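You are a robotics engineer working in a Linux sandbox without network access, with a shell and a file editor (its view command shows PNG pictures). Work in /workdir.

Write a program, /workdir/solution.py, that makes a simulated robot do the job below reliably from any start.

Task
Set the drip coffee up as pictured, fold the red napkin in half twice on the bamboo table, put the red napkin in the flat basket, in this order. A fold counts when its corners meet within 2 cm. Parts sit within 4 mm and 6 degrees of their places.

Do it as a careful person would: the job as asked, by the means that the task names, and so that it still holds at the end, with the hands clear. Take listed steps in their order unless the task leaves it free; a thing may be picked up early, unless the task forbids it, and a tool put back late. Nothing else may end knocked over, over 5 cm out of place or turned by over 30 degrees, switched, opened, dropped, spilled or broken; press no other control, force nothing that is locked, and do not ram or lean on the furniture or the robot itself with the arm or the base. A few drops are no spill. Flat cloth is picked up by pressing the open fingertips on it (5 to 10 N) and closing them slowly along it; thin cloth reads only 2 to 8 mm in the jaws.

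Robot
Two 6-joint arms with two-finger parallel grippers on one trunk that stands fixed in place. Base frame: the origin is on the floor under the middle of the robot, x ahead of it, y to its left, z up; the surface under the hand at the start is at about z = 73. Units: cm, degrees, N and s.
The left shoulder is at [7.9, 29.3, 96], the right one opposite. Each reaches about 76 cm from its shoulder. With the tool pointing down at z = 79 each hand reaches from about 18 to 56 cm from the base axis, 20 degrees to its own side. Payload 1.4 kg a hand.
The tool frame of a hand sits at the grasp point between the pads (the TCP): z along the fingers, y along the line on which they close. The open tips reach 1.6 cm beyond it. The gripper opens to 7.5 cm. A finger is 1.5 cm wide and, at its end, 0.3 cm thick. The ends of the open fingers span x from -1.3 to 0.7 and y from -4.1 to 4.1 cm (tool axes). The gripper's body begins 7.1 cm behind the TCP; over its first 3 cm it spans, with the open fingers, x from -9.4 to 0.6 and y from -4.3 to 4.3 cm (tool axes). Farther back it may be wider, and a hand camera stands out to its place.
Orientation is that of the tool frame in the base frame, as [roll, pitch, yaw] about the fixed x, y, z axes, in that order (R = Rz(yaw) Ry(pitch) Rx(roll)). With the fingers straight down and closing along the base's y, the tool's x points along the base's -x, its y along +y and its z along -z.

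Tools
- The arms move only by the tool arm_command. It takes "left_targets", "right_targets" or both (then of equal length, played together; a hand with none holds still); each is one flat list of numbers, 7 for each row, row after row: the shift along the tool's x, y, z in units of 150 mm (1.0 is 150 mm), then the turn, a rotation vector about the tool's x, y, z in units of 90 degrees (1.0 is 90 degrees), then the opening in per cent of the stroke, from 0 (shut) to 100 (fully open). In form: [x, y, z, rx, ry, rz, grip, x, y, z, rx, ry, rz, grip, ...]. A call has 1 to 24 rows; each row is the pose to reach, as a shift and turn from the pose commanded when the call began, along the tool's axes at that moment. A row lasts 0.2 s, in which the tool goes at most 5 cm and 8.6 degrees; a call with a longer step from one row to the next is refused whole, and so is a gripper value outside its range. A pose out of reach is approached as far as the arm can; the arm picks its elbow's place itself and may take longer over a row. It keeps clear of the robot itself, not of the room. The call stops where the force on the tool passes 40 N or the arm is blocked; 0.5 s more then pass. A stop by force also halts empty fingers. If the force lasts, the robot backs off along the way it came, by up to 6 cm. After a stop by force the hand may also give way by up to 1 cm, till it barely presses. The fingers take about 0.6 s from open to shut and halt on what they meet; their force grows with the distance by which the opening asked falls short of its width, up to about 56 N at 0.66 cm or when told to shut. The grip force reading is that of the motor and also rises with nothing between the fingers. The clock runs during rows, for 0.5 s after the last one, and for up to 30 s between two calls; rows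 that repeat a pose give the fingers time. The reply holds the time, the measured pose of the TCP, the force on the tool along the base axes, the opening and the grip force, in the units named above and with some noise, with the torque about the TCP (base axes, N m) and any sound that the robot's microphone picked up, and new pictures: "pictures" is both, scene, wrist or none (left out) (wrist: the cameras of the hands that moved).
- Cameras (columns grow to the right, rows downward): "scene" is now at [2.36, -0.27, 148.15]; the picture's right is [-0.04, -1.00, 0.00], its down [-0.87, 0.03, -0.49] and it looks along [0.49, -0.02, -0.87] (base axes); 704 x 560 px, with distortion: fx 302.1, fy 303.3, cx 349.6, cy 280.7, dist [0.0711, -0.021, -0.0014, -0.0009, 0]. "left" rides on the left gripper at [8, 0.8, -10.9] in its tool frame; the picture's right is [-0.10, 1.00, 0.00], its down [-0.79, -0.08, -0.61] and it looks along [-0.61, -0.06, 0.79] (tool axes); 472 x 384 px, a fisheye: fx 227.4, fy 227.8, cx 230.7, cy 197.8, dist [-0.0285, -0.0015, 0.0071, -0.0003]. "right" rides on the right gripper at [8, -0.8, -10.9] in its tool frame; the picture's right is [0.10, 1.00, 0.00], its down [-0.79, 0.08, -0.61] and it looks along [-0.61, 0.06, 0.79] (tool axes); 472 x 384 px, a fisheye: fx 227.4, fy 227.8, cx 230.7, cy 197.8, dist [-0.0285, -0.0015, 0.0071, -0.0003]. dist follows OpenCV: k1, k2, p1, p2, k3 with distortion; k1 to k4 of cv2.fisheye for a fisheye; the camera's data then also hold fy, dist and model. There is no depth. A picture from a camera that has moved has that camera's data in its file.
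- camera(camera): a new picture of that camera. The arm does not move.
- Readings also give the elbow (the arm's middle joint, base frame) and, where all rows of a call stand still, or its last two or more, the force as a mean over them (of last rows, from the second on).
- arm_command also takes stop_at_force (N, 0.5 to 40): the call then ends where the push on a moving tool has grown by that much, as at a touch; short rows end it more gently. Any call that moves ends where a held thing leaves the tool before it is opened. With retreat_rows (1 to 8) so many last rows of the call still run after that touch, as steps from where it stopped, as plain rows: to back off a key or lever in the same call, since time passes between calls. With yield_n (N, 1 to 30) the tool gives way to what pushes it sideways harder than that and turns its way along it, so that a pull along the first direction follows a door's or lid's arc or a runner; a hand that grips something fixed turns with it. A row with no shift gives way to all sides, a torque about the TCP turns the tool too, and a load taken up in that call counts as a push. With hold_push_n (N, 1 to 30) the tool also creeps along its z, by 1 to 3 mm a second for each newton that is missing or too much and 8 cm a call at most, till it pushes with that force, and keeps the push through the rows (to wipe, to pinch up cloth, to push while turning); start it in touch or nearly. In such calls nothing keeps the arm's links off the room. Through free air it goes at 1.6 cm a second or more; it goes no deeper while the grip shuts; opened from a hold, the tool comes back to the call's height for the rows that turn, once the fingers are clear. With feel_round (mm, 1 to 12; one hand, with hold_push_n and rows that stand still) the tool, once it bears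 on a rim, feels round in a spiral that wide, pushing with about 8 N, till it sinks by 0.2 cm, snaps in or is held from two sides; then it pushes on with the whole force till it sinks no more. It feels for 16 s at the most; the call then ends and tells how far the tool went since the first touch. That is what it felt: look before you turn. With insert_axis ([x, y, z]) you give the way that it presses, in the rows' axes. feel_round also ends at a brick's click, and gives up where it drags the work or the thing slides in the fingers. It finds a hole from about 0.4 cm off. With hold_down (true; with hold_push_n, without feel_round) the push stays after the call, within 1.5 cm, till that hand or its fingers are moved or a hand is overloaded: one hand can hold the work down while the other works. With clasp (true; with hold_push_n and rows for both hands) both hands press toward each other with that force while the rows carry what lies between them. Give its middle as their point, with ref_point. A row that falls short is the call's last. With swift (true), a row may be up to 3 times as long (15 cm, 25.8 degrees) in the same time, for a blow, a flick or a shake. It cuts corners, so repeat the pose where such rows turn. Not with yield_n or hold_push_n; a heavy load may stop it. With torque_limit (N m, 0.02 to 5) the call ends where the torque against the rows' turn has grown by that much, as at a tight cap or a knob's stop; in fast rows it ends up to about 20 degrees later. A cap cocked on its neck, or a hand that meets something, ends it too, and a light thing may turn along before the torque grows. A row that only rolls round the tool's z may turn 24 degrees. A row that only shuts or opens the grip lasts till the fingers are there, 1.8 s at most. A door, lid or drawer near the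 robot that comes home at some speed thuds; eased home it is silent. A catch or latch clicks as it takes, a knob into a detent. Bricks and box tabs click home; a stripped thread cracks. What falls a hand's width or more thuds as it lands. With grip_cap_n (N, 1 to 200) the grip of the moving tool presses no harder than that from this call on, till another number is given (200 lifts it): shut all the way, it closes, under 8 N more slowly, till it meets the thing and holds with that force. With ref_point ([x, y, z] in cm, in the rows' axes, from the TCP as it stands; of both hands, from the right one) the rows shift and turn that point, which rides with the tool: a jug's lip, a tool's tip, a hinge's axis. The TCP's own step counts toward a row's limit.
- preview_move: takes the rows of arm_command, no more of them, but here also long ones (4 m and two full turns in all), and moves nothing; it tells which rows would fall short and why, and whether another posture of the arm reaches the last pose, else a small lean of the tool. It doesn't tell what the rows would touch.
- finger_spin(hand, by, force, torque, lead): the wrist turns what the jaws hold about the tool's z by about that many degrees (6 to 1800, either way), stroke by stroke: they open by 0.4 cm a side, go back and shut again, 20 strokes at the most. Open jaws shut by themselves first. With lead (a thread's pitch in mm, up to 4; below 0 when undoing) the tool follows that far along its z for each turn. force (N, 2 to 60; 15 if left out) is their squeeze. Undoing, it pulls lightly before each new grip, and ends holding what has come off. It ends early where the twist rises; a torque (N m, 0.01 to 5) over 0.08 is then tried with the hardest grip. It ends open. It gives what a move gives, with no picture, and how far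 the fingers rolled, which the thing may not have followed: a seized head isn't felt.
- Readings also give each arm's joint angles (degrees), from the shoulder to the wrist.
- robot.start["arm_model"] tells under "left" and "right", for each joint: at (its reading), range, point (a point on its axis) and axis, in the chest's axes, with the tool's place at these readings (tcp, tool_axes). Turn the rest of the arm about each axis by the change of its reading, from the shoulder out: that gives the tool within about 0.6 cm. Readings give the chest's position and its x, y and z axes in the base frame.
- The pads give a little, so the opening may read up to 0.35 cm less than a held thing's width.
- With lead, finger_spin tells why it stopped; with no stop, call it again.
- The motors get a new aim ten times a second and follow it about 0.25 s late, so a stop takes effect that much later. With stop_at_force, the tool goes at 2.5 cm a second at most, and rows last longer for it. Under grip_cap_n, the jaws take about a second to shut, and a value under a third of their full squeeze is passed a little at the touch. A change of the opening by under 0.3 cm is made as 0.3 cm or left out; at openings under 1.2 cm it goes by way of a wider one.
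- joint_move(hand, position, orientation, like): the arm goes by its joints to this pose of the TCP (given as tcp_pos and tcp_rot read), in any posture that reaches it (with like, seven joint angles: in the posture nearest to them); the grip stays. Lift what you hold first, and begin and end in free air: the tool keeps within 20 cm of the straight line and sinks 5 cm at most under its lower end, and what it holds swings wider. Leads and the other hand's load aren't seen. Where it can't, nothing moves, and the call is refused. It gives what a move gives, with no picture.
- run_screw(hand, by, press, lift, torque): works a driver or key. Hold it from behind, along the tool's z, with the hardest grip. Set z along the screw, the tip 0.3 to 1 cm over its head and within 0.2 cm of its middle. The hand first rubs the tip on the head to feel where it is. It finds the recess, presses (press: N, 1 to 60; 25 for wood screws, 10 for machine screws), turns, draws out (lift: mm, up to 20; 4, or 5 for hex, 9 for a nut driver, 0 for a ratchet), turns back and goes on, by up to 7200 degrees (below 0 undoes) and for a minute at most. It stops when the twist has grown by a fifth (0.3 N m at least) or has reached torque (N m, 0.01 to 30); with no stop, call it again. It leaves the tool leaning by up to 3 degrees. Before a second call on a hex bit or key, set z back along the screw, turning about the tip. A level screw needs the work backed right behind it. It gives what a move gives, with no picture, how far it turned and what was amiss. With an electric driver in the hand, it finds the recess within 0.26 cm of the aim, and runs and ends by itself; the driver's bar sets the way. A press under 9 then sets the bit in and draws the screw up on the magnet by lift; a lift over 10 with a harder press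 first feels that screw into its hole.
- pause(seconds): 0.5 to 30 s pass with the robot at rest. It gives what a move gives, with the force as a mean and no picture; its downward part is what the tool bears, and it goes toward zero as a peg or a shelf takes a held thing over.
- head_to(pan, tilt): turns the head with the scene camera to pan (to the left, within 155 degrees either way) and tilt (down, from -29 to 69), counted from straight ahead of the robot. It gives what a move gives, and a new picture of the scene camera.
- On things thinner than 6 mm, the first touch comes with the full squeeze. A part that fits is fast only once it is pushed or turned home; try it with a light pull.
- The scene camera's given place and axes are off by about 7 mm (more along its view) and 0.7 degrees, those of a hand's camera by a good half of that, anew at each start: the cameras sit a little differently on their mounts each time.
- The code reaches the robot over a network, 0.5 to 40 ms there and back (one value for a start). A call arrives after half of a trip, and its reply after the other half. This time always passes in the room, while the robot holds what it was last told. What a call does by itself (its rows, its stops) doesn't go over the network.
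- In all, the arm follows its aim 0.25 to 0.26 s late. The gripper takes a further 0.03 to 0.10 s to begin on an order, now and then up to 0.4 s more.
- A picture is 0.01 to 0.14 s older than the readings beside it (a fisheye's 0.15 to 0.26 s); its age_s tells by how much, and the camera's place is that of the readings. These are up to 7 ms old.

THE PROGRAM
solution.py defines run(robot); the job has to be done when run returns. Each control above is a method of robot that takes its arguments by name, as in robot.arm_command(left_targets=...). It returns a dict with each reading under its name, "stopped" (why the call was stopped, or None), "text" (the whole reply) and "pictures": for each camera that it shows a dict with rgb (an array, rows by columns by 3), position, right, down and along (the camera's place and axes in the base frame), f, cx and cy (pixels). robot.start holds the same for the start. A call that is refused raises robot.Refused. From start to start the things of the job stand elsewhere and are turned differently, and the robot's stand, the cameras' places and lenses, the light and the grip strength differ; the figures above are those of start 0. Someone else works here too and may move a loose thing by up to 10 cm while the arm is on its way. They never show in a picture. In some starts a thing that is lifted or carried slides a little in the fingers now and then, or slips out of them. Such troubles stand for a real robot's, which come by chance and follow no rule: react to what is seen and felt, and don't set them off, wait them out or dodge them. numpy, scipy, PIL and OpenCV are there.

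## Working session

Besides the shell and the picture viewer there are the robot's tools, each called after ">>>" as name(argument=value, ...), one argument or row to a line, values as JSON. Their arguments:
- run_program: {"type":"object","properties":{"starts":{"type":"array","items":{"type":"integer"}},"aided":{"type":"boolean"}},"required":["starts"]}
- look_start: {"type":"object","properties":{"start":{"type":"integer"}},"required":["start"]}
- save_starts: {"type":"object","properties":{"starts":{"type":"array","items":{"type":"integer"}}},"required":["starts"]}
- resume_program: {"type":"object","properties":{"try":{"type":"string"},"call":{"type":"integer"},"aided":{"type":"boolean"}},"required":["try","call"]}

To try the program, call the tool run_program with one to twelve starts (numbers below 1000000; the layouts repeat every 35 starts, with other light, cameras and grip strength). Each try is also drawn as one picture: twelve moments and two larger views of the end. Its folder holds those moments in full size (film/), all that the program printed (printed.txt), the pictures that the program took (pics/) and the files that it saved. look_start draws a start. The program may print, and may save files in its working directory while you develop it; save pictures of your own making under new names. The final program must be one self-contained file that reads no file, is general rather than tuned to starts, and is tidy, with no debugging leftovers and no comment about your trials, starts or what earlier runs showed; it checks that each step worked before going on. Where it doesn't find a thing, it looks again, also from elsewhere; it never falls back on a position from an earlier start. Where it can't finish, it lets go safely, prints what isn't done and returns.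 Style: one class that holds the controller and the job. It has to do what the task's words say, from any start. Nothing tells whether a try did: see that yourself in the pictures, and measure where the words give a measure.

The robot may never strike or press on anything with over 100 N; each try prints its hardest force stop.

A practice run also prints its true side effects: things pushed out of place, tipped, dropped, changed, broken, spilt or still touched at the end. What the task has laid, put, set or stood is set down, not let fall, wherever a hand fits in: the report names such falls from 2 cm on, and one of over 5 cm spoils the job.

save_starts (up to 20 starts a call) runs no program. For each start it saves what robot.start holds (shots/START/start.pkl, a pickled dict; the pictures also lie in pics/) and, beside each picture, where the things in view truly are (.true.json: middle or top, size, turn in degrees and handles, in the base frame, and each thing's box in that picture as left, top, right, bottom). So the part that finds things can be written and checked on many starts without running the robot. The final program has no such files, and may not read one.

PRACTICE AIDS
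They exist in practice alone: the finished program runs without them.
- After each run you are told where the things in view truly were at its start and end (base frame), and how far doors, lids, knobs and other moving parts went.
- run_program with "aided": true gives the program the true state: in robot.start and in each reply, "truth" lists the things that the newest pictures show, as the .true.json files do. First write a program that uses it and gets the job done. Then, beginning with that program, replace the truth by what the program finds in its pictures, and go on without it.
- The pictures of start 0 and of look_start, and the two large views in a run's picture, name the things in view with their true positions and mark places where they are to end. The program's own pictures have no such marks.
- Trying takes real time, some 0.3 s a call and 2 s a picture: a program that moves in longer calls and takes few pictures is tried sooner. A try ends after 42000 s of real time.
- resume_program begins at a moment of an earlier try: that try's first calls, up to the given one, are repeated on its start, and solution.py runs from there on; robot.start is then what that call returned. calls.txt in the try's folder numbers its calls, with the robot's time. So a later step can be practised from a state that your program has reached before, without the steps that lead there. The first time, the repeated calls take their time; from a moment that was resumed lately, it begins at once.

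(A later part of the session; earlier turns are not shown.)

```bash
cd /workdir && cat src/70_napkin.py
```

```text
    # ------------------------------------------------------------ the napkin

    def find_napkin(self):
        """Looks the table over and finds the napkin; returns its length along its yaw and its width."""
        self.survey()
        picture, eye = self.pictures['scene'], self.eye('scene')
        spots = cloth_spots(picture, eye)
        if len(spots) * PITCH ** 2 < 100:
            raise RuntimeError('not found: napkin')
        self.corners, frame = cloth_corners(spots, self.yaw)
        self.cloth, self.yaw = spots[::7], heading(frame[:2, 0])
        self.edge = table_edge(picture, eye, frame[1, 3])
        return np.ptp(carry(invert(frame), spots)[:, :2], axis=0)

    def fit_open_napkin(self):
        for quarter in range(4):
            yaw = heading(self.corners[2:].sum(0) - self.corners[:2].sum(0)) + 90 * quarter
            self.put('napkin', flat_frame(self.cloth.mean(0), yaw), [0.5, 0.5, 0.02, 0.1, 0.1, 2])
            if self.see('scene', 'napkin'):
                self.corners = np.roll(carry(self.pose('napkin'), CORNERS), quarter, 0)
                return
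        del self.anchor['napkin']

    def spot_corner(self, hand, frame, side, within):
        """The shift that puts a frame on a corner in a hand's last picture, or None; cloth lies toward x and side."""
        picture, eye = self.pictures[hand], self.eye(hand)
        spots = carry(invert(frame), cloth_spots(picture, eye))[:, :2] * [1, side]
        spots = spots[(abs(spots - 1.5) < within + 2).all(1)]
        if len(spots) < 40:
            return None
        corner = spots[np.argmin(spots.sum(1))]
        for axis in (0, 1):
            along = spots[abs(spots[:, 1 - axis] - corner[1 - axis] - 1.3) < 0.7]
            corner[axis] = np.quantile(along[:, axis], 0.02) if len(along) else corner[axis]
        found = frame @ shift(corner[0], side * corner[1])
        around = carry(invert(eye) @ found, [[x, side * y, 0] for x, y in itertools.product((-0.9, 0, 1), repeat=2)])
        if abs(corner).max() < within and sample(picture['clear'], project(picture, around)).min() > 0.9:
            return (found - frame)[:3, 3]
        return None

    def spot_side(self, hand, frame, _, within):
        """Does the same for the middle of a side of the folded napkin."""
        x, y, _ = carry(invert(frame), cloth_spots(self.pictures[hand], self.eye(hand))).T
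        if np.sum((x < 8) & (abs(y - V['inset']) < 2)) * PITCH ** 2 < 7:
            return None
        middle = np.array([np.quantile(x[abs(y - V['inset']) < 2], 0.01), np.quantile(y[x < 8], [0.01, 0.99]).mean()])
        return frame[:3, :2] @ middle if abs(middle).max() < within else None

    def gauge(self, hand, frame, within):
        """Learns a hand's height from how large the check looks beside a corner; tells whether it lies flat there."""
        def miss(x):
            eye = self.eye(hand, x)
            ways = rays @ eye[:3, :3].T
            spots = eye[:3, 3] + ways * (patch[2, 3] - eye[2, 3]) / ways[:, 2:]
            return (norm(spots[:2] - spots[2:], axis=1) / 2 - CHECK) / 0.04

        step = self.spot_corner(hand, frame, SIDE[hand], within)
        if step is None:
            return False
        patch = shift(*step) @ frame @ shift(2.7, 3.7 * SIDE[hand], 0.15)
        steps = check_steps(self.pictures[hand], self.eye(hand), patch)
        if steps is not None:
            rays = carry(invert(self.eye(hand)) @ patch, np.column_stack([[*steps, *-steps], np.zeros(4)]))
            self.learn(miss, hand)
        return steps is not None

    def track(self, frames, doubts, side, hem=True):
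        """Corrects the hands' frames on their corners; a corner not yet seen moves with the other."""
        spot = self.spot_corner if hem else self.spot_side
        steps = {hand: spot(hand, frames[hand], side * SIDE[hand], doubt) for hand, doubt in doubts.items()}
        for (hand, step), other in zip(steps.items(), reversed(steps.values())):
            if step is not None:
                frames[hand], doubts[hand] = shift(*step) @ frames[hand], max(doubts[hand] / 2, 1.5)
            elif other is not None and doubts[hand] > 3:
                frames[hand] = shift(*other) @ frames[hand]
            else:
                doubts[hand] = min(1.5 * doubts[hand], 6)

    def lead(self, *aims, level=(), upright=10, onward=(0, 0, 0), **options):
        """Moves the hands' fingertips through spots, each hand tilted so that it has room there and a step onward."""
        ways = {hand: [] for hand in aims[0]}
        for aim in aims:
            tools, tilts = ease(aim, self.poses(), self.tilts, level, self.tools(), 0, upright, onward)
            self.tilts.update(tilts)
            for hand, way in ways.items():
                way.append(self.reading_for(hand, tools[hand]))
        if not self.glide(ways, **options):
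            for hand in ways:
                self.settle(hand)
            self.glide({hand: way[-1:] for hand, way in ways.items()}, **options)
            if self.reading['stopped'] or max(norm((tools[hand] - self.tool(hand))[:3, 3]) for hand in ways) > 3:
                raise RuntimeError('the arms did not get to where they were sent')
        return tools

    def press(self, ways, share, force):
        """Presses open fingers down and rolls each hand until both bear, the one toward its way the more by a share."""
        rolls, steps = dict.fromkeys(ways, 0.0), dict.fromkeys(ways, 1.2)
        for tries in range(8):
            rows = {}
            for hand, roll in rolls.items():
                tips = shift(*carry(self.aim[hand], TIPS)) @ turn(2, heading(ways[hand]))
                rolled = tips @ turn(1, roll) @ invert(tips) @ self.aim[hand]
                rows[hand] = [(rolled, self.gap[hand])] * (5 if tries else 10)
            self.play(rows, hold_push_n=force)
            for hand, before in rolls.items():
                miss = share - self.lever(hand, ways[hand]) / (self.gap[hand] / 2)
                steps[hand] = max(steps[hand] * (0.6 if miss * before < 0 else 1), 0.3)
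                rolls[hand] = np.sign(miss) * steps[hand] * (miss < -0.5 or miss > 0.5 and steps[hand] > 0.3)
            if not any(rolls.values()):
                break
        for hand in (hand for hand, roll in rolls.items() if share and not roll):
            self.learn(lambda x: self.on_table(hand, ways[hand], x), hand)

    def on_table(self, hand, way, x):
        """The misfit of a pressed hand whose finger toward way stands on the cloth, and the other on the table."""
        tool = self.tool(hand, x)
        roll = np.degrees(tool[2, 1]) * np.sign(tool[:3, 1] @ way)
        return np.array([(carry(tool, TIPS)[2] - TABLE - 0.05) / 0.25, (roll - 1.3) / 1.0])

    def lever(self, hand, way):
        """How far toward way from the middle of the fingertips the table bears on them."""
        push = np.array(self.reading[hand + '_force'])
        moment = 100 * np.array(self.reading[hand + '_moment']) - np.cross(self.tool(hand)[:3, :3] @ TIPS, push)
        return moment @ np.cross(way, [0, 0, 1]) / max(push[2], 3)

    def holds_cloth(self, hand):
        return self.gap[hand] == 0 and 0.07 < self.reading[hand + '_finger_gap'] < 2.0 and not self.load(hand)

    def pinch(self, frames, facings, insets, layers, deep, upright=10, retries=2):
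        """Gathers cloth between the fingers and lifts it a little. Returns how far along y the hands hold it.

        Each hand has a frame on a hem, with x into the cloth, and pinches at an inset along its y. The inner finger
        stands deep on the cloth while the outer one sweeps up the hem from the table.
        """
        def aim(hand):
            return carry(frames[hand], [deep - wide / 2, insets[hand], 0]), heading(ways[hand]) + 90 * facings[hand]

        def over(hand, z):
            (spot, yaw), (swing, lean, _) = aim(hand), self.tilts[hand]
            spot = spot + carry(turn(2, yaw + swing), [-z * np.tan(np.radians(lean)) - 0.012 * lean, 0, z])
            return tips_pose(spot, yaw + swing, lean, -(1 + 0.8 * layers) * facings[hand])

        def tilt(guesses):
            aims = {hand: aim(hand) for hand in frames}
            self.tilts.update(ease(aims, self.poses(), guesses, frames, self.tools(), wide, upright)[1])

        def closing(hand, start, gap):
            pose, gap = gathering(self.aim[hand], ways[hand], start, gap, lower, follow)
            creep = (layers == 2) * (0.42 + 1.68 * np.tan(np.radians(self.tilts[hand][1]))) * (start - gap) / wide
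            return shift(*carry(turn(2, aim(hand)[1]), [-creep, 0, 0])) @ pose, gap

        (wide, share, lower, follow), height = PINCHES[layers], 0.5 * layers - 0.3
        ways, doubts = {hand: frame[:3, 0] for hand, frame in frames.items()}, dict.fromkeys(frames, min(3 + layers, 5))
        tilt(None)
        for hand in frames:
            self.travel(hand, over(hand, 9), gap=wide, look=True)
        for z in (height + 4, height + 1):
            self.track(frames, doubts, 1, layers < 4)
            tilt(self.tilts)
            self.glide({hand: [self.reading_for(hand, over(hand, z))] for hand in frames}, speed=2.0, look=True)
        self.anchor.pop('napkin', None)
        self.track(frames, doubts, 1, layers < 4)
        if max(doubts.values()) >= 6:
            raise RuntimeError("the napkin's hem is not where it was")
        for hand, _ in itertools.product(frames, range(2)):
            if norm((over(hand, height + 0.7) - self.tool(hand))[:2, 3]) > 0.2:
                self.nudge(hand, over(hand, height + 0.7))
        held = {hand: insets[hand] + carry(self.tool(hand) - over(hand, height + 0.7), TIPS) @ frame[:3, 1]
                for hand, frame in frames.items()}
        self.press(ways, share, PINCH_FORCE)
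        for _ in range(4):
            starts = {hand: self.reading[hand + '_finger_gap'] for hand in frames}
            steps = [*np.linspace(1, 0, int(max(starts.values()) / 0.35) + 2)[1:], 0, 0]
            rows = {hand: [closing(hand, start, start * step) for step in steps] for hand, start in starts.items()}
            if self.play(rows, look=True, hold_push_n=PINCH_FORCE):
                break
        self.rise(frames, 3, 0)
        empty = {hand: frame for hand, frame in frames.items() if not self.holds_cloth(hand)}
        if empty and not retries:
            raise RuntimeError('the fingers did not catch the napkin')
        return held | self.pinch(empty, facings, insets, layers, deep, upright, retries - 1) if empty else held

    def near_corners(self):
        """A frame in the middle of the near side with x along the napkin, and like frames on that side's ends."""
        yaw = heading(self.corners[2:].sum(0) - self.corners[:2].sum(0))
        ends = {hand: flat_frame(corner, yaw) for hand, corner in zip(SIDE, self.corners)}
        return flat_frame(self.corners[:2].mean(0), yaw), ends

    def align(self, tools):
        for (hand, goal), _ in itertools.product(tools.items(), range(2)):
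            if abs(goal - self.tool(hand))[:3, 3].max() > 0.25:
                self.nudge(hand, goal)

    def strain(self):
        """How much closer the hands should be: more than the taut hem between them holds them back."""
        way = turn(2, heading(carry(self.tool('left') - self.tool('right'), TIPS)))[:3, 0]
        pull = sum(side * way @ (self.read(hand) - self.aim[hand])[:3, 3] for hand, side in SIDE.items())
        return pull + 0.5 if pull > 0.35 else 0

    def open_toward(self, moves, gap):
        """Opens the fingers while each hand makes a small move."""
        shares = [*np.linspace(0, 1, int(5 + max(map(norm, moves.values()))))[1:], 1]
        rows = {hand: [(shift(*move * share) @ self.aim[hand], gap * share) for share in shares]
                for hand, move in moves.items()}
        if not self.play(rows, look=True):
            self.play({hand: [(self.aim[hand], gap)] * 3 for hand in moves}, look=True)

    def rise(self, hands, height, gap=None, back=0.0):
        """Lifts hands, and draws them back along their lean by a share of the height."""
        ways = {hand: [shift(*self.aim[hand][:2, 2] * -back * height, height) @ self.aim[hand]] for hand in hands}
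        self.glide(ways, gap=gap, speed=1.5, look=True)
        for hand in hands:
            self.settle(hand)

    def retire(self, hands, height, leaving=None):
        """Takes hands up off the cloth, and then those that are leaving toward their own sides."""
        self.rise(hands, height, back=0.5)
        aims = {}
        for hand in leaving or hands:
            spot, yaw = carry(self.tool(hand), TIPS), heading(-self.tool(hand)[:2, 0])
            aims[hand] = np.array([0.55 * spot[0] + 16, spot[1] - 17 * SIDE[hand], TABLE + 17]), 0.6 * yaw
        self.lead(aims)

    def touch(self, aims, onward, gap=0.0, roll=0.0):
        """Presses fingertips on the cloth at spots, the hands leaning as little as lets them move onward."""
        ends = {hand: (spot + onward, yaw) for hand, (spot, yaw) in aims.items()}
        self.tilts.update(ease(ends, self.poses(), None, aims, self.tools(), 3, 4)[1])
        for z in (6, 2.2):
            poses = {}
            for hand, (spot, yaw) in aims.items():
                swing, lean, _ = self.tilts[hand]
                above = spot + carry(turn(2, yaw + swing), [-z * np.tan(np.radians(lean)), 0, z])
                poses[hand] = tips_pose(above, yaw + swing, lean, roll)
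            self.glide({hand: [self.reading_for(hand, poses[hand])] for hand in aims}, gap=gap, speed=2.0, look=z < 3)
        self.align(poses)
        self.play({hand: [(self.aim[hand], gap)] * 10 for hand in aims}, look=True, hold_push_n=SLIDE_FORCE)

    def smooth(self, corner, facing, lift):
        """Strokes a creased hem flat toward a corner, a frame with x into the cloth.

        One finger of the left hand holds the cloth down while the other, higher by lift, opens over the hem.
        """
        way, start, end = corner[:3, 0], 1.3, 7.4
        aim = carry(corner, [end - 0.5 - start / 2, 1.6 * facing, 0]), heading(way) + 90 * facing
        self.touch({'left': aim}, -3 * way, start, facing * np.degrees(lift / (start + 0.3)))
        gaps = np.minimum(np.arange(start + 0.4, end + 0.8, 0.4), end)
        rows = [gathering(self.aim['left'], way, start, gap, -lift, 0.55) for gap in gaps]
        self.play({'left': rows}, look=True, hold_push_n=SLIDE_FORCE)

    def draw_back(self, facings, width, room):
        """Slides the napkin under shut fingers from the table's edge and the trunk, until its near hem has room."""
        start = self.near_corners()[0]
        way = start[:3, 0] * (max(self.edge + room, 27) - self.corners[:2, 0].min())
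        if way[0] > 1.5:
            self.anchor.pop('napkin', None)
            for hand, pose in ease(line_aims(start, 11, 12, width + 4, facings), self.poses())[0].items():
                self.travel(hand, pose, gap=0)
            self.touch(line_aims(start, 13, 0, width, facings), way)
            self.glide({hand: [shift(*way) @ self.aim[hand]] for hand in facings}, speed=0.8, hold_push_n=SLIDE_FORCE)
            self.rise(facings, 8)
            self.corners += way

    def first_fold(self):
        """Lifts the napkin by its near corners, lays its lower half down and the upper half back on it."""
        def aims(frame, x, z):
            return line_aims(frame, x, z, width, facings)

        def over(x, z):
            """The hands over the lower corners, short of them by the cloth that their fingers have gathered."""
            short = {'left': (3.7 + 0.07 * max(self.tilts['left'][1] - 29, 0), -0.05), 'right': (2.5, V['rs'])}
            return {hand: (carry(ends[hand], [x + along, held[hand] + aside, z]), heading(site[:2, 0]) + 90)
                    for hand, (along, aside) in short.items()}

        self.fit_open_napkin()
        self.draw_back({'left': -0.5, 'right': 0.5}, 22, 3.5)
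        facings, site = {'left': 1, 'right': 1}, strip_site(self.poses(), self.edge, self.corners[:, 1].max())
        start, frames = self.near_corners()
        lean = ease(line_aims(site, 4, 3, 27.5, facings), self.poses(), None, SIDE)[1]['left'][1]
        held = self.pinch(frames, facings, {'left': -1.4, 'right': 1.2}, 1, 3.5, np.clip(lean - 5, 10, 24))
        width, hang = norm(self.corners[0] - self.corners[1]) + held['left'] - held['right'], SQUARE - 2.6
        self.lead(aims(start, 4, 6), aims(start, 7, 17), aims(start, 9, hang + 2), speed=2.0, look=True)
        swing = (blend(start @ shift(9), site @ shift(-2), share) for share in (0.25, 0.5, 0.75, 1))
        self.lead(*(aims(frame, 0, hang + 2) for frame in swing), speed=2.0, look=True)
        for tries in range(3):
            if tries:
                self.lead(aims(site, 10, hang - 10), aims(site, -2, hang + 2), speed=2.0)
            self.lead(*(aims(site, x, hang - down) for x, down in ((3.5, 3), (10, 10), (17, 17))), speed=1.5, look=True)
            ends = {hand: site @ shift(y=-SIDE[hand] * SQUARE / 2) for hand in SIDE}
            doubts, flat = dict.fromkeys(SIDE, 6), False
            for x, z in ((8, 6.5), (3, 3.2)):
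                self.track(ends, doubts, 1)
                self.lead(over(x, z), level=SIDE if z < 5 else (), speed=1.5, look=True)
                doubts['left'] = max(doubts['left'], 4)
                flat |= self.gauge('left', ends['left'], doubts['left'])
            if flat:
                break
        self.track(ends, doubts, 1)
        self.lead(over(0, 2), level=SIDE, speed=1.5, look=True)
        self.track(ends, doubts, 1)
        ends = {hand: end @ shift(y=SIDE[hand] * self.strain() / 2) for hand, end in ends.items()}
        self.align(self.lead(over(0, 2), level=SIDE, speed=1.0))
        self.open_toward(dict.fromkeys(SIDE, -0.9 * site[:3, 0]), 3)
        self.retire(SIDE, 6, ['right'])
        self.park('right')
        self.yaw = heading(site[:2, 1])
        self.flatten({'left': ends['right'] @ turn(2, 90)})

    def flatten(self, frames):
        """Strokes along the crease that a pinch has left at the strip's near open corner."""
        doubts = {'left': 4}
        for z in (9, 5):
            aims = {'left': (carry(frames['left'], [3, -1.5, z]), heading(frames['left'][:2, 0]) - 90)}
            self.travel('left', ease(aims, self.poses(), None, SIDE, self.tools())[0]['left'], gap=5, look=True)
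            self.track(frames, doubts, 1)
        self.smooth(frames['left'], -1, 0.45)
        self.rise(['left'], 7)

    def take_open_corner(self):
        """Pinches the strip's two loose layers, and tells where it holds them.

        A first pinch only creases them alike. It is repeated for as long as the jaws feel too much or too little.
        """
        depths = 3.5, 3.0, 2.7, 3.2, 2.9
        for tries, deep in enumerate(depths, 1):
            self.draw_back({'left': -0.5}, 0, 4.4)
            frames = {'left': self.near_corners()[1]['left']}
            held = self.pinch(frames, {'left': -1}, {'left': -1.0}, 2, deep, 8)
            gap, force = self.reading['left_finger_gap'], self.reading['left_finger_force']
            if tries == len(depths) or tries > 1 and 0.26 - 0.002 * force < gap < 0.5:
                return held
            self.open_toward({'left': -0.9 * frames['left'][:3, 0]}, 3)
            self.rise(['left'], 6)
            self.flatten(frames)
            self.find_napkin()

    def shortfall(self, corner, length):
        """How much nearer than length the fold lies to a corner in the left hand's last picture."""
        x, y, _ = carry(invert(corner), cloth_spots(self.pictures['left'], self.eye('left'))).T
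        beside = x[(y > 1.5) & (y < 4)]
        return length - np.quantile(beside, 0.996) if len(beside) > 300 else 0

    def second_fold(self):
        """Lifts the strip's near end over to its far end, and lays it again where the fold is not in the middle."""
        def over(x, z, hands=SIDE):
            return {hand: (carry(ends[hand], [short - x, wide * (hand == 'right') - held[hand] + 0.25, z]),
                           heading(way) + 90 * facings[hand]) for hand in hands}

        def follow():
            """Keeps track of the far corner, which the upper half may drag along; tells how far it has gone ahead."""
            before, doubts['left'] = ends['left'], max(doubts['left'], 2.5)
            self.track(ends, doubts, -1)
            ends['right'] = ends['left']
            return way @ (ends['left'] - before)[:3, 3]

        facings, held = {'left': -1, 'right': 1}, self.take_open_corner()
        start, frames = self.near_corners()
        way = start[:3, 0]
        self.go('left', tips_pose([*carry(self.tool('left'), TIPS)[:2], TABLE + 1.3], heading(way) - 90, 44), speed=2.0)
        held |= self.pinch({'right': frames['right']}, facings, {'right': 1.2}, 2, 3.5, 20)
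        back = max(self.corners[2:, 0].mean() - max(47, self.edge + 18), 0)
        ends, doubts = dict.fromkeys(SIDE, flat_frame(self.corners[3] - back * way, heading(way) + 180)), {'left': 7}
        short, wide, style = 3.1, 13.5, dict(level=['left'], upright=4, onward=1.5 * way, speed=1.5, look=True)
        self.lead(over(short - 24.8, 6), speed=1.5, look=True)
        wide -= self.strain()
        self.lead(over(short - 20.8, 10), over(short - 14.3, 11), **style)
        follow()
        descent = LANDING
        for spare in reversed(range(3)):
            beyond = 0
            for x, z, length, weight in descent:
                wide -= self.strain()
                self.lead(over(x, z), **style)
                dragged = follow() > 0.7
                beyond += weight and weight * self.shortfall(ends['left'], length)
            if not spare or not dragged and (spare < 2 or abs(beyond) < 0.5):
                break
            short += np.clip(beyond, -1.0, 1.5) if spare == 2 else 0
            descent = LANDING[1 if dragged or beyond > 0 else 2:]
        wide -= self.strain()
        self.align(self.lead(over(0, 1.6, ['right']), **style))
        self.open_toward({'right': 1.5 * way}, 3)
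        self.retire(['right'], 7)
        self.align(self.lead(over(0, 1.1, ['left']), **{**style, 'upright': 6}))
        self.open_toward({'left': 1.2 * way + [0, 0, 0.3]}, 3.5)
        self.rise(['left'], 6)
        self.smooth(ends['left'], 1, 0.2)
        self.retire(['left'], 7)

    def fold(self):
        """Folds the napkin until its outline is that of four layers."""
        for _ in range(3):
            length, width = self.find_napkin()
            if max(length, width) < 21:
                return
            if length < 26 or 21 < width < 26:
                break
            (self.first_fold if width > 21 else self.second_fold)()
        raise RuntimeError('the napkin does not lie fit for folding')

    def swivel(self, start, end):
        """Slides and turns the folded napkin from one frame to another under the left hand's open fingertips."""
        def way(yaw, z=0.0):
            return [tips_pose(carry(frame, [0, 0, z]), heading(frame[:2, 0]) + yaw, 3) for frame in frames]

        def effort(yaw):
            return sum(norm(strains('left', pose, 7, poses)) + abs(joints('left', pose)[5]) / 100 for pose in way(yaw))

        poses, frames = self.poses(), [blend(start, end, share) for share in np.linspace(0, 1, 5)]
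        yaw = min(range(-180, 180, 10), key=effort)
        self.travel('left', way(yaw, 7)[0], gap=7, look=True)
        self.go('left', way(yaw, 2.5)[0], speed=2.0)
        for before, *steps in (frames[:3], frames[2:]):
            self.press({'left': self.tool('left')[:3, 1] * [1, 1, 0]}, 0, SLIDE_FORCE)
            tools = (step @ invert(before) @ self.tool('left') for step in steps)
            self.go('left', *tools, speed=1.3, look=True, hold_push_n=SLIDE_FORCE)
        self.retire(['left'], 7)
        self.yaw += 0.8 * untwist(invert(start) @ end)[5]

    def lane(self):
        """How far ahead the folded napkin passes between the table's edge and the server."""
        nearest = carry(self.pose('server'), [[x, y, 0] for x in (-6.4, 6.4) for y in (-4.7, 4.7)])[:, 0].min()
        return max(min(self.pose('basket')[0, 3], nearest - 12.5, 45), self.edge + 10)

    def line_up(self):
        """Brings the folded napkin into its lane, within the right hand's reach and with its last fold ahead."""
        x = self.lane()
        end = flat_frame([x, max(30 - np.sqrt(49 ** 2 - (x - 6) ** 2), -5)], 95)
        for _ in range(3):
            start = flat_frame(self.cloth.mean(0), self.yaw)
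            if norm((end - start)[:3, 3]) < 5 and abs(untwist(invert(start) @ end)[5]) < 25:
                return
            self.swivel(start, end)
            self.find_napkin()

    def draw_into_basket(self):
        """Draws the folded napkin by its last fold over the table and the basket's rim."""
        spine, inset = self.near_corners()[0], V['inset']
        self.pinch({'right': spine}, {'right': -1}, {'right': inset}, 4, V['deep'])
        start, basket = flat_frame(carry(self.tool('right'), TIPS), heading(spine[:2, 0]) + 180), self.pose('basket')
        end = flat_frame(basket[:3, 3], (heading(basket[:2, 0]) + 45) % 90 - 135)
        gate = np.array([self.lane() - inset / 2, min(end[1, 3] + 19, start[1, 3] - 4), TABLE])
        rim = carry(end, [-10, 0.3 * carry(invert(end), gate)[1] + inset, 0])
        askew, ahead, yaws = heading([7, inset]), np.hypot(8.2 - V['deep'], inset), [heading(end[:2, 0])]
        for _ in range(4):
            goal = end[:3, 3] + ahead * turn(2, yaws[-1])[:3, 0]
            path = [start[:3, 3], carry(start, [2, 0, 0]), gate, rim, (rim + goal) / 2, goal, goal]
            yaws = trailing(path, heading(start[:2, 0]) - askew)
        aims = [{'right': (spot + [0, 0, z], yaw + askew + 90)}
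                for spot, yaw, z in zip(path[1:], yaws, (3.5, 3.5, 6, 6, 3.5, 2))]
        self.lead(*aims[:3], speed=1.2, look=True)
        self.lead(*aims[3:5], speed=1.2, look=True)
        self.align(self.lead(aims[5], level=['right'], speed=1.0, look=True))
        self.open_toward({'right': 0.6 * turn(2, yaws[-1] + askew)[:3, 0]}, 3.2)
        self.rise(['right'], 8)
        self.yaw = yaws[-1] + askew + 180

    def share_in_basket(self):
        self.find_napkin()
        return np.mean(abs(carry(invert(self.pose('basket')), self.cloth)[:, :2]).max(1) < 11)

    def stow(self):
        if self.share_in_basket() < 0.1:
            self.line_up()
            self.draw_into_basket()
        if self.share_in_basket() < 0.9:
            raise RuntimeError('the napkin does not lie in the basket')
```

```bash
cd /workdir/tmp && cat k4.py; echo ------; cat k6.py; echo ------; cat k3.py; echo; diff src_v27/35_search.py ../src/35_search.py; grep -n "FALLEN" ../src/20_shapes.py
```

```text
from k3 import *
ims=[]
for r,name,i,cam,p,eye,t,gap,mount in S:
    if (name,i) not in (('tumbler',6),('tumbler',9),('tumbler',11),('tumbler',12),('tea',108),('tea',111),('tea',114),('pot',60),('pot',61),('pot',67),('phin',18),('phin',21)): continue
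    p=prep(p,cam,eye,gap,mount)
    def edges_at(pose): return unhidden_edges(name,{name:eye@pose},eye[:3,3])
    R=[]
    for yaw in range(0,361,15):
        P=resting(name,t['centre'],yaw,FALLEN[name][0] if yaw else 180)
        Q,sh,_=fit_edges(p,invert(eye)@P,np.diag(table_doubt(P,1,4,.3,.5))**2,edges_at)
        R.append((sh,match(p,Q,edges_at(Q),np.zeros((1,3)))[0],eye@Q))
    R.sort(key=lambda x:-x[0])
    print(name,i,cam[0],'true',t['yaw']+90,' '.join('%.2f/%.2f(t%.0f y%.0f)'%(a,b,np.degrees(np.arccos(np.clip(P[2,2],-1,1))),heading(P[:2,2])) for a,b,P in R[:6]))
    Q=invert(eye)@R[0][2];u=project(p,carry(Q,edges_at(Q)[:,:3]));c=u.mean(0);h=int(np.ptp(u,axis=0).max()*.8);sc=170/h
    M=np.array([[sc,0,170-sc*c[0]],[0,sc,170-sc*c[1]]]);im=cv2.warpAffine(p['rgb'][...,::-1],M,(340,340),flags=cv2.INTER_CUBIC)
    for q in u@M[:,:2].T+M[:,2]: cv2.circle(im,tuple(int(v) for v in q),1,(0,0,255),-1)
    cv2.putText(im,'%s %d'%(name,i),(5,20),0,.6,(0,255,255),2);ims.append(im)
cv2.imwrite('a.png',mont(ims,4))
------
from rp import *
def T(P): return 't%.0f y%.0f'%(np.degrees(np.arccos(np.clip(P[2,2],-1,1))),heading(P[:2,2]))
ims=[]
for r,name,ii in (('1296','tea',(25,28,29,31)),('1308','tea',(22,)),('1301','pot',(8,)),('1297','phin',(4,5,7,8,9,10)),('1301','phin',(4,))):
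    L={e['i']:e for e in load('054_start'+r)}
    for i in ii:
        e=L[i];j=job(e);cam=e['cam'];p=j.develop(cam,pic(e));eye=j.eye(cam);t=e['state']['truth'][NM[name]]
        f=lambda F:' '.join('%.2f/%.2f(%s d%.1f)'%(a,b,T(P),norm(middle_of(name,P)[:2]-t['centre'][:2])) for a,b,P in F)
        print(r,name,i,cam[0],t['tilt'],'UP',f(find_on_table(p,eye,name,False)[:2]),'| F',f([x for x in find_on_table(p,eye,name,True) if all(distance(np.append(middle_of(name,x[2]),1),o,j.pose(o))>0 for o in FOUND if o!=name) and norm(middle_of(name,x[2])-t['centre'])<25][:3]))
        if cam!='scene': print('      close',f(sorted([fit_on_table(p,eye,name,w,1) for w in fallen_poses(name,t['centre'])],key=lambda x:-x[0]-x[1])[:4]))
        c=project(p,carry(invert(eye),t['centre']));sc=170/(9*p['f']/norm(eye[:3,3]-t['centre']))
        im=cv2.warpAffine(p['rgb'][...,::-1],np.array([[sc,0,130-sc*c[0]],[0,sc,130-sc*c[1]]]),(260,260),flags=cv2.INTER_CUBIC)
        cv2.putText(im,'%s %s %d'%(r,name,i),(5,20),0,.6,(0,255,255),2);ims.append(im)
cv2.imwrite('a.png',mont(ims,5))
------
from rp import *
import time
S=pickle.load(open('fallen.pkl','rb'));done=set()
def prep(p,cam,eye,gap,mount):
    p=dict(p,planes=colour_planes(p['rgb']))
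    p['clear']=np.ones(p['planes'].shape[:2],'f4') if cam=='scene' else hand_mask(p,invert(mount),gap)
    p['tint']=table_tint(p);return p
def line(F,name,t):
    return ' '.join('%.2f(t%.0f y%.0f d%.1f)'%(s,np.degrees(np.arccos(np.clip(P[2,2],-1,1))),heading(P[:2,2]),norm(carry(P,[0,0,HEIGHTS[name]/2])[:2]-t['centre'][:2])) for s,_,P in F[:3])
if __name__=='__main__':
  n={}
  for r,name,i,cam,p,eye,t,gap,mount in S:
    n[r,cam]=n.get((r,cam),0)+1
    if n[r,cam]>(3 if cam=='scene' else 4): continue
    p=prep(p,cam,eye,gap,mount);t0=time.time()
    A=find_on_table(p,eye,name,False);t1=time.time();B=find_on_table(p,eye,name,True)
    print(r[-5:],name,i,cam[0],'yaw',t['yaw'],'UP',line(A[:2],name,t),'| FALLEN',line(B,name,t),'%.1fs'%(time.time()-t1))

9c9
< def likeness(picture, pose, name, offsets):
---
> def likeness(picture, pose, name, offsets, fallen):
11,12c11,15
<     angles = np.arange(6) * np.pi / 3
<     spots = np.array([[r * np.cos(a), r * np.sin(a), *rest] for r, *rest in COLOURS[name] for a in angles])
---
>     rings, spread = COLOURS[name], [0.17, 0.13 if name == 'tea' else 0.06, 0.04]
>     if fallen:
>         rings = [(0.5 * share + 1.1, share * HEIGHTS[name], *FALLEN[name][1:]) for share in (0.1, 0.35, 0.7)]
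>         spread = [0.3, 0.08, 0.04]
>     spots = np.array([[r * np.cos(a), r * np.sin(a), *rest] for r, *rest in rings for a in np.arange(6) * np.pi / 3])
14,15c17
<     miss = (seen - picture['tint'] - spots[:, 3:]) / [0.17, 0.13 if name == 'tea' else 0.06, 0.04]
<     return np.exp(-(miss ** 2).sum(-1) / 4).mean(1)
---
>     return np.exp(-(((seen - picture['tint'] - spots[:, 3:]) / spread) ** 2).sum(-1) / 4).mean(1)
18,19c20,47
< def search_table(picture, camera, name):
<     """Likely poses of a thing that stands anywhere on the table, the best match first."""
---
> def middle_of(name, pose):
>     return carry(pose, [0, 0, HEIGHTS[name] / 2])
> 
> 
> def grounded(name, pose):
>     """A part's pose, raised or lowered until it touches the table."""
>     return shift(z=TABLE - carry(pose, np.vstack(HULLS[name]))[:, 2].min()) @ pose
> 
> 
> def resting(name, spot, yaw, tilt):
>     """The pose of a part that touches the table at a tilt toward yaw, with its middle over a spot."""
>     return grounded(name, shift(*spot[:2]) @ turn(2, yaw) @ turn(1, tilt) @ shift(z=-HEIGHTS[name] / 2))
> 
> 
> def fallen_poses(name, spot):
>     """The ways in which a part may lie at a spot: on its side, or upside down."""
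>     ways = [(0, 180), *itertools.product(range(0, 360, 15), FALLEN[name][0])]
>     return [resting(name, spot, yaw, tilt) for yaw, tilt in ways]
> 
> 
> def table_doubt(pose, slide, angle, sink=0.02, lean=0.1):
>     """The standard deviations, in its own axes, of a thing that may slide and turn on the table."""
>     up = abs(pose[2, :3])
>     return np.concatenate([slide * (1 - up) + sink * up, angle * up + lean * (1 - up)])
> 
> 
> def search_table(picture, camera, name, fallen):
>     """Likely poses of a thing that stands, or has fallen over, anywhere on the table; the best match first."""
21a50
>     stances = fallen_poses(name, [0, 0]) if fallen else [shift(z=TABLE) @ turn(2, yaw) for yaw in yaws]
25c54
<         colour = likeness(picture, seen @ shift(x, y, TABLE), name, tile @ seen[:3, :3].T)
---
>         colour = likeness(picture, seen @ shift(x, y) @ stances[0], name, tile @ seen[:3, :3].T, fallen)
27,28c56
<         for yaw in yaws if len(grid) else []:
<             pose = shift(x, y, TABLE) @ turn(2, yaw)
---
>         for pose in shift(x, y) @ stances if len(grid) else []:
37c65
<     for score, pose in sorted(finds, key=lambda find: -find[0])[:200]:
---
>     for score, pose in sorted(finds, key=lambda find: -find[0])[:8 * len(stances) + 200]:
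40c68
<     return poses[:4] + [pose @ turn(2, 180) for pose in poses[:4] if name == 'server']
---
>     return poses[:12 if fallen else 4] + [pose @ turn(2, 180) for pose in poses[:4] if name == 'server']
43,44c71,72
< def find_on_table(picture, camera, name):
<     """The search's poses, fitted and scored, the best first."""
---
> def fit_on_table(picture, camera, name, pose, doubt):
>     """Fits a thing that lies about so on the table; returns its score, the share of its edges found, and its pose."""
48,53c76,85
<     finds, none = [], np.zeros((1, 3))
<     for pose in search_table(picture, camera, name):
<         pose = fit_edges(picture, invert(camera) @ pose, np.diag([0.4, 0.4, 0.05, 0.3, 0.3, 4]) ** 2, edges_at)[0]
<         score = match(picture, pose, edges_at(pose), none) * likeness(picture, pose, name, none)
<         finds.append((score[0], camera @ pose))
<     return sorted(finds, key=lambda find: -find[0])
---
>     spread, none = np.diag(table_doubt(pose, doubt, 4, doubt / 8, 0.3)) ** 2, np.zeros((1, 3))
>     seen, share, _ = fit_edges(picture, invert(camera) @ pose, spread, edges_at)
>     score = match(picture, seen, edges_at(seen), none) * likeness(picture, seen, name, none, has_fallen(name, pose))
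>     return score[0], share, camera @ seen
> 
> 
> def find_on_table(picture, camera, name, fallen):
>     """The search's poses, fitted and scored, the best first."""
>     finds = [fit_on_table(picture, camera, name, pose, 0.4) for pose in search_table(picture, camera, name, fallen)]
>     return sorted(finds, key=lambda find: -find[0] - fallen * find[1])
77:FALLEN = {'tumbler': ([88], 1.0, 0.25, -0.12), 'phin': ([99, 44], 0.6, 0.3, -0.1), 'pot': ([88], 0.9, 0.31, -0.24),
```

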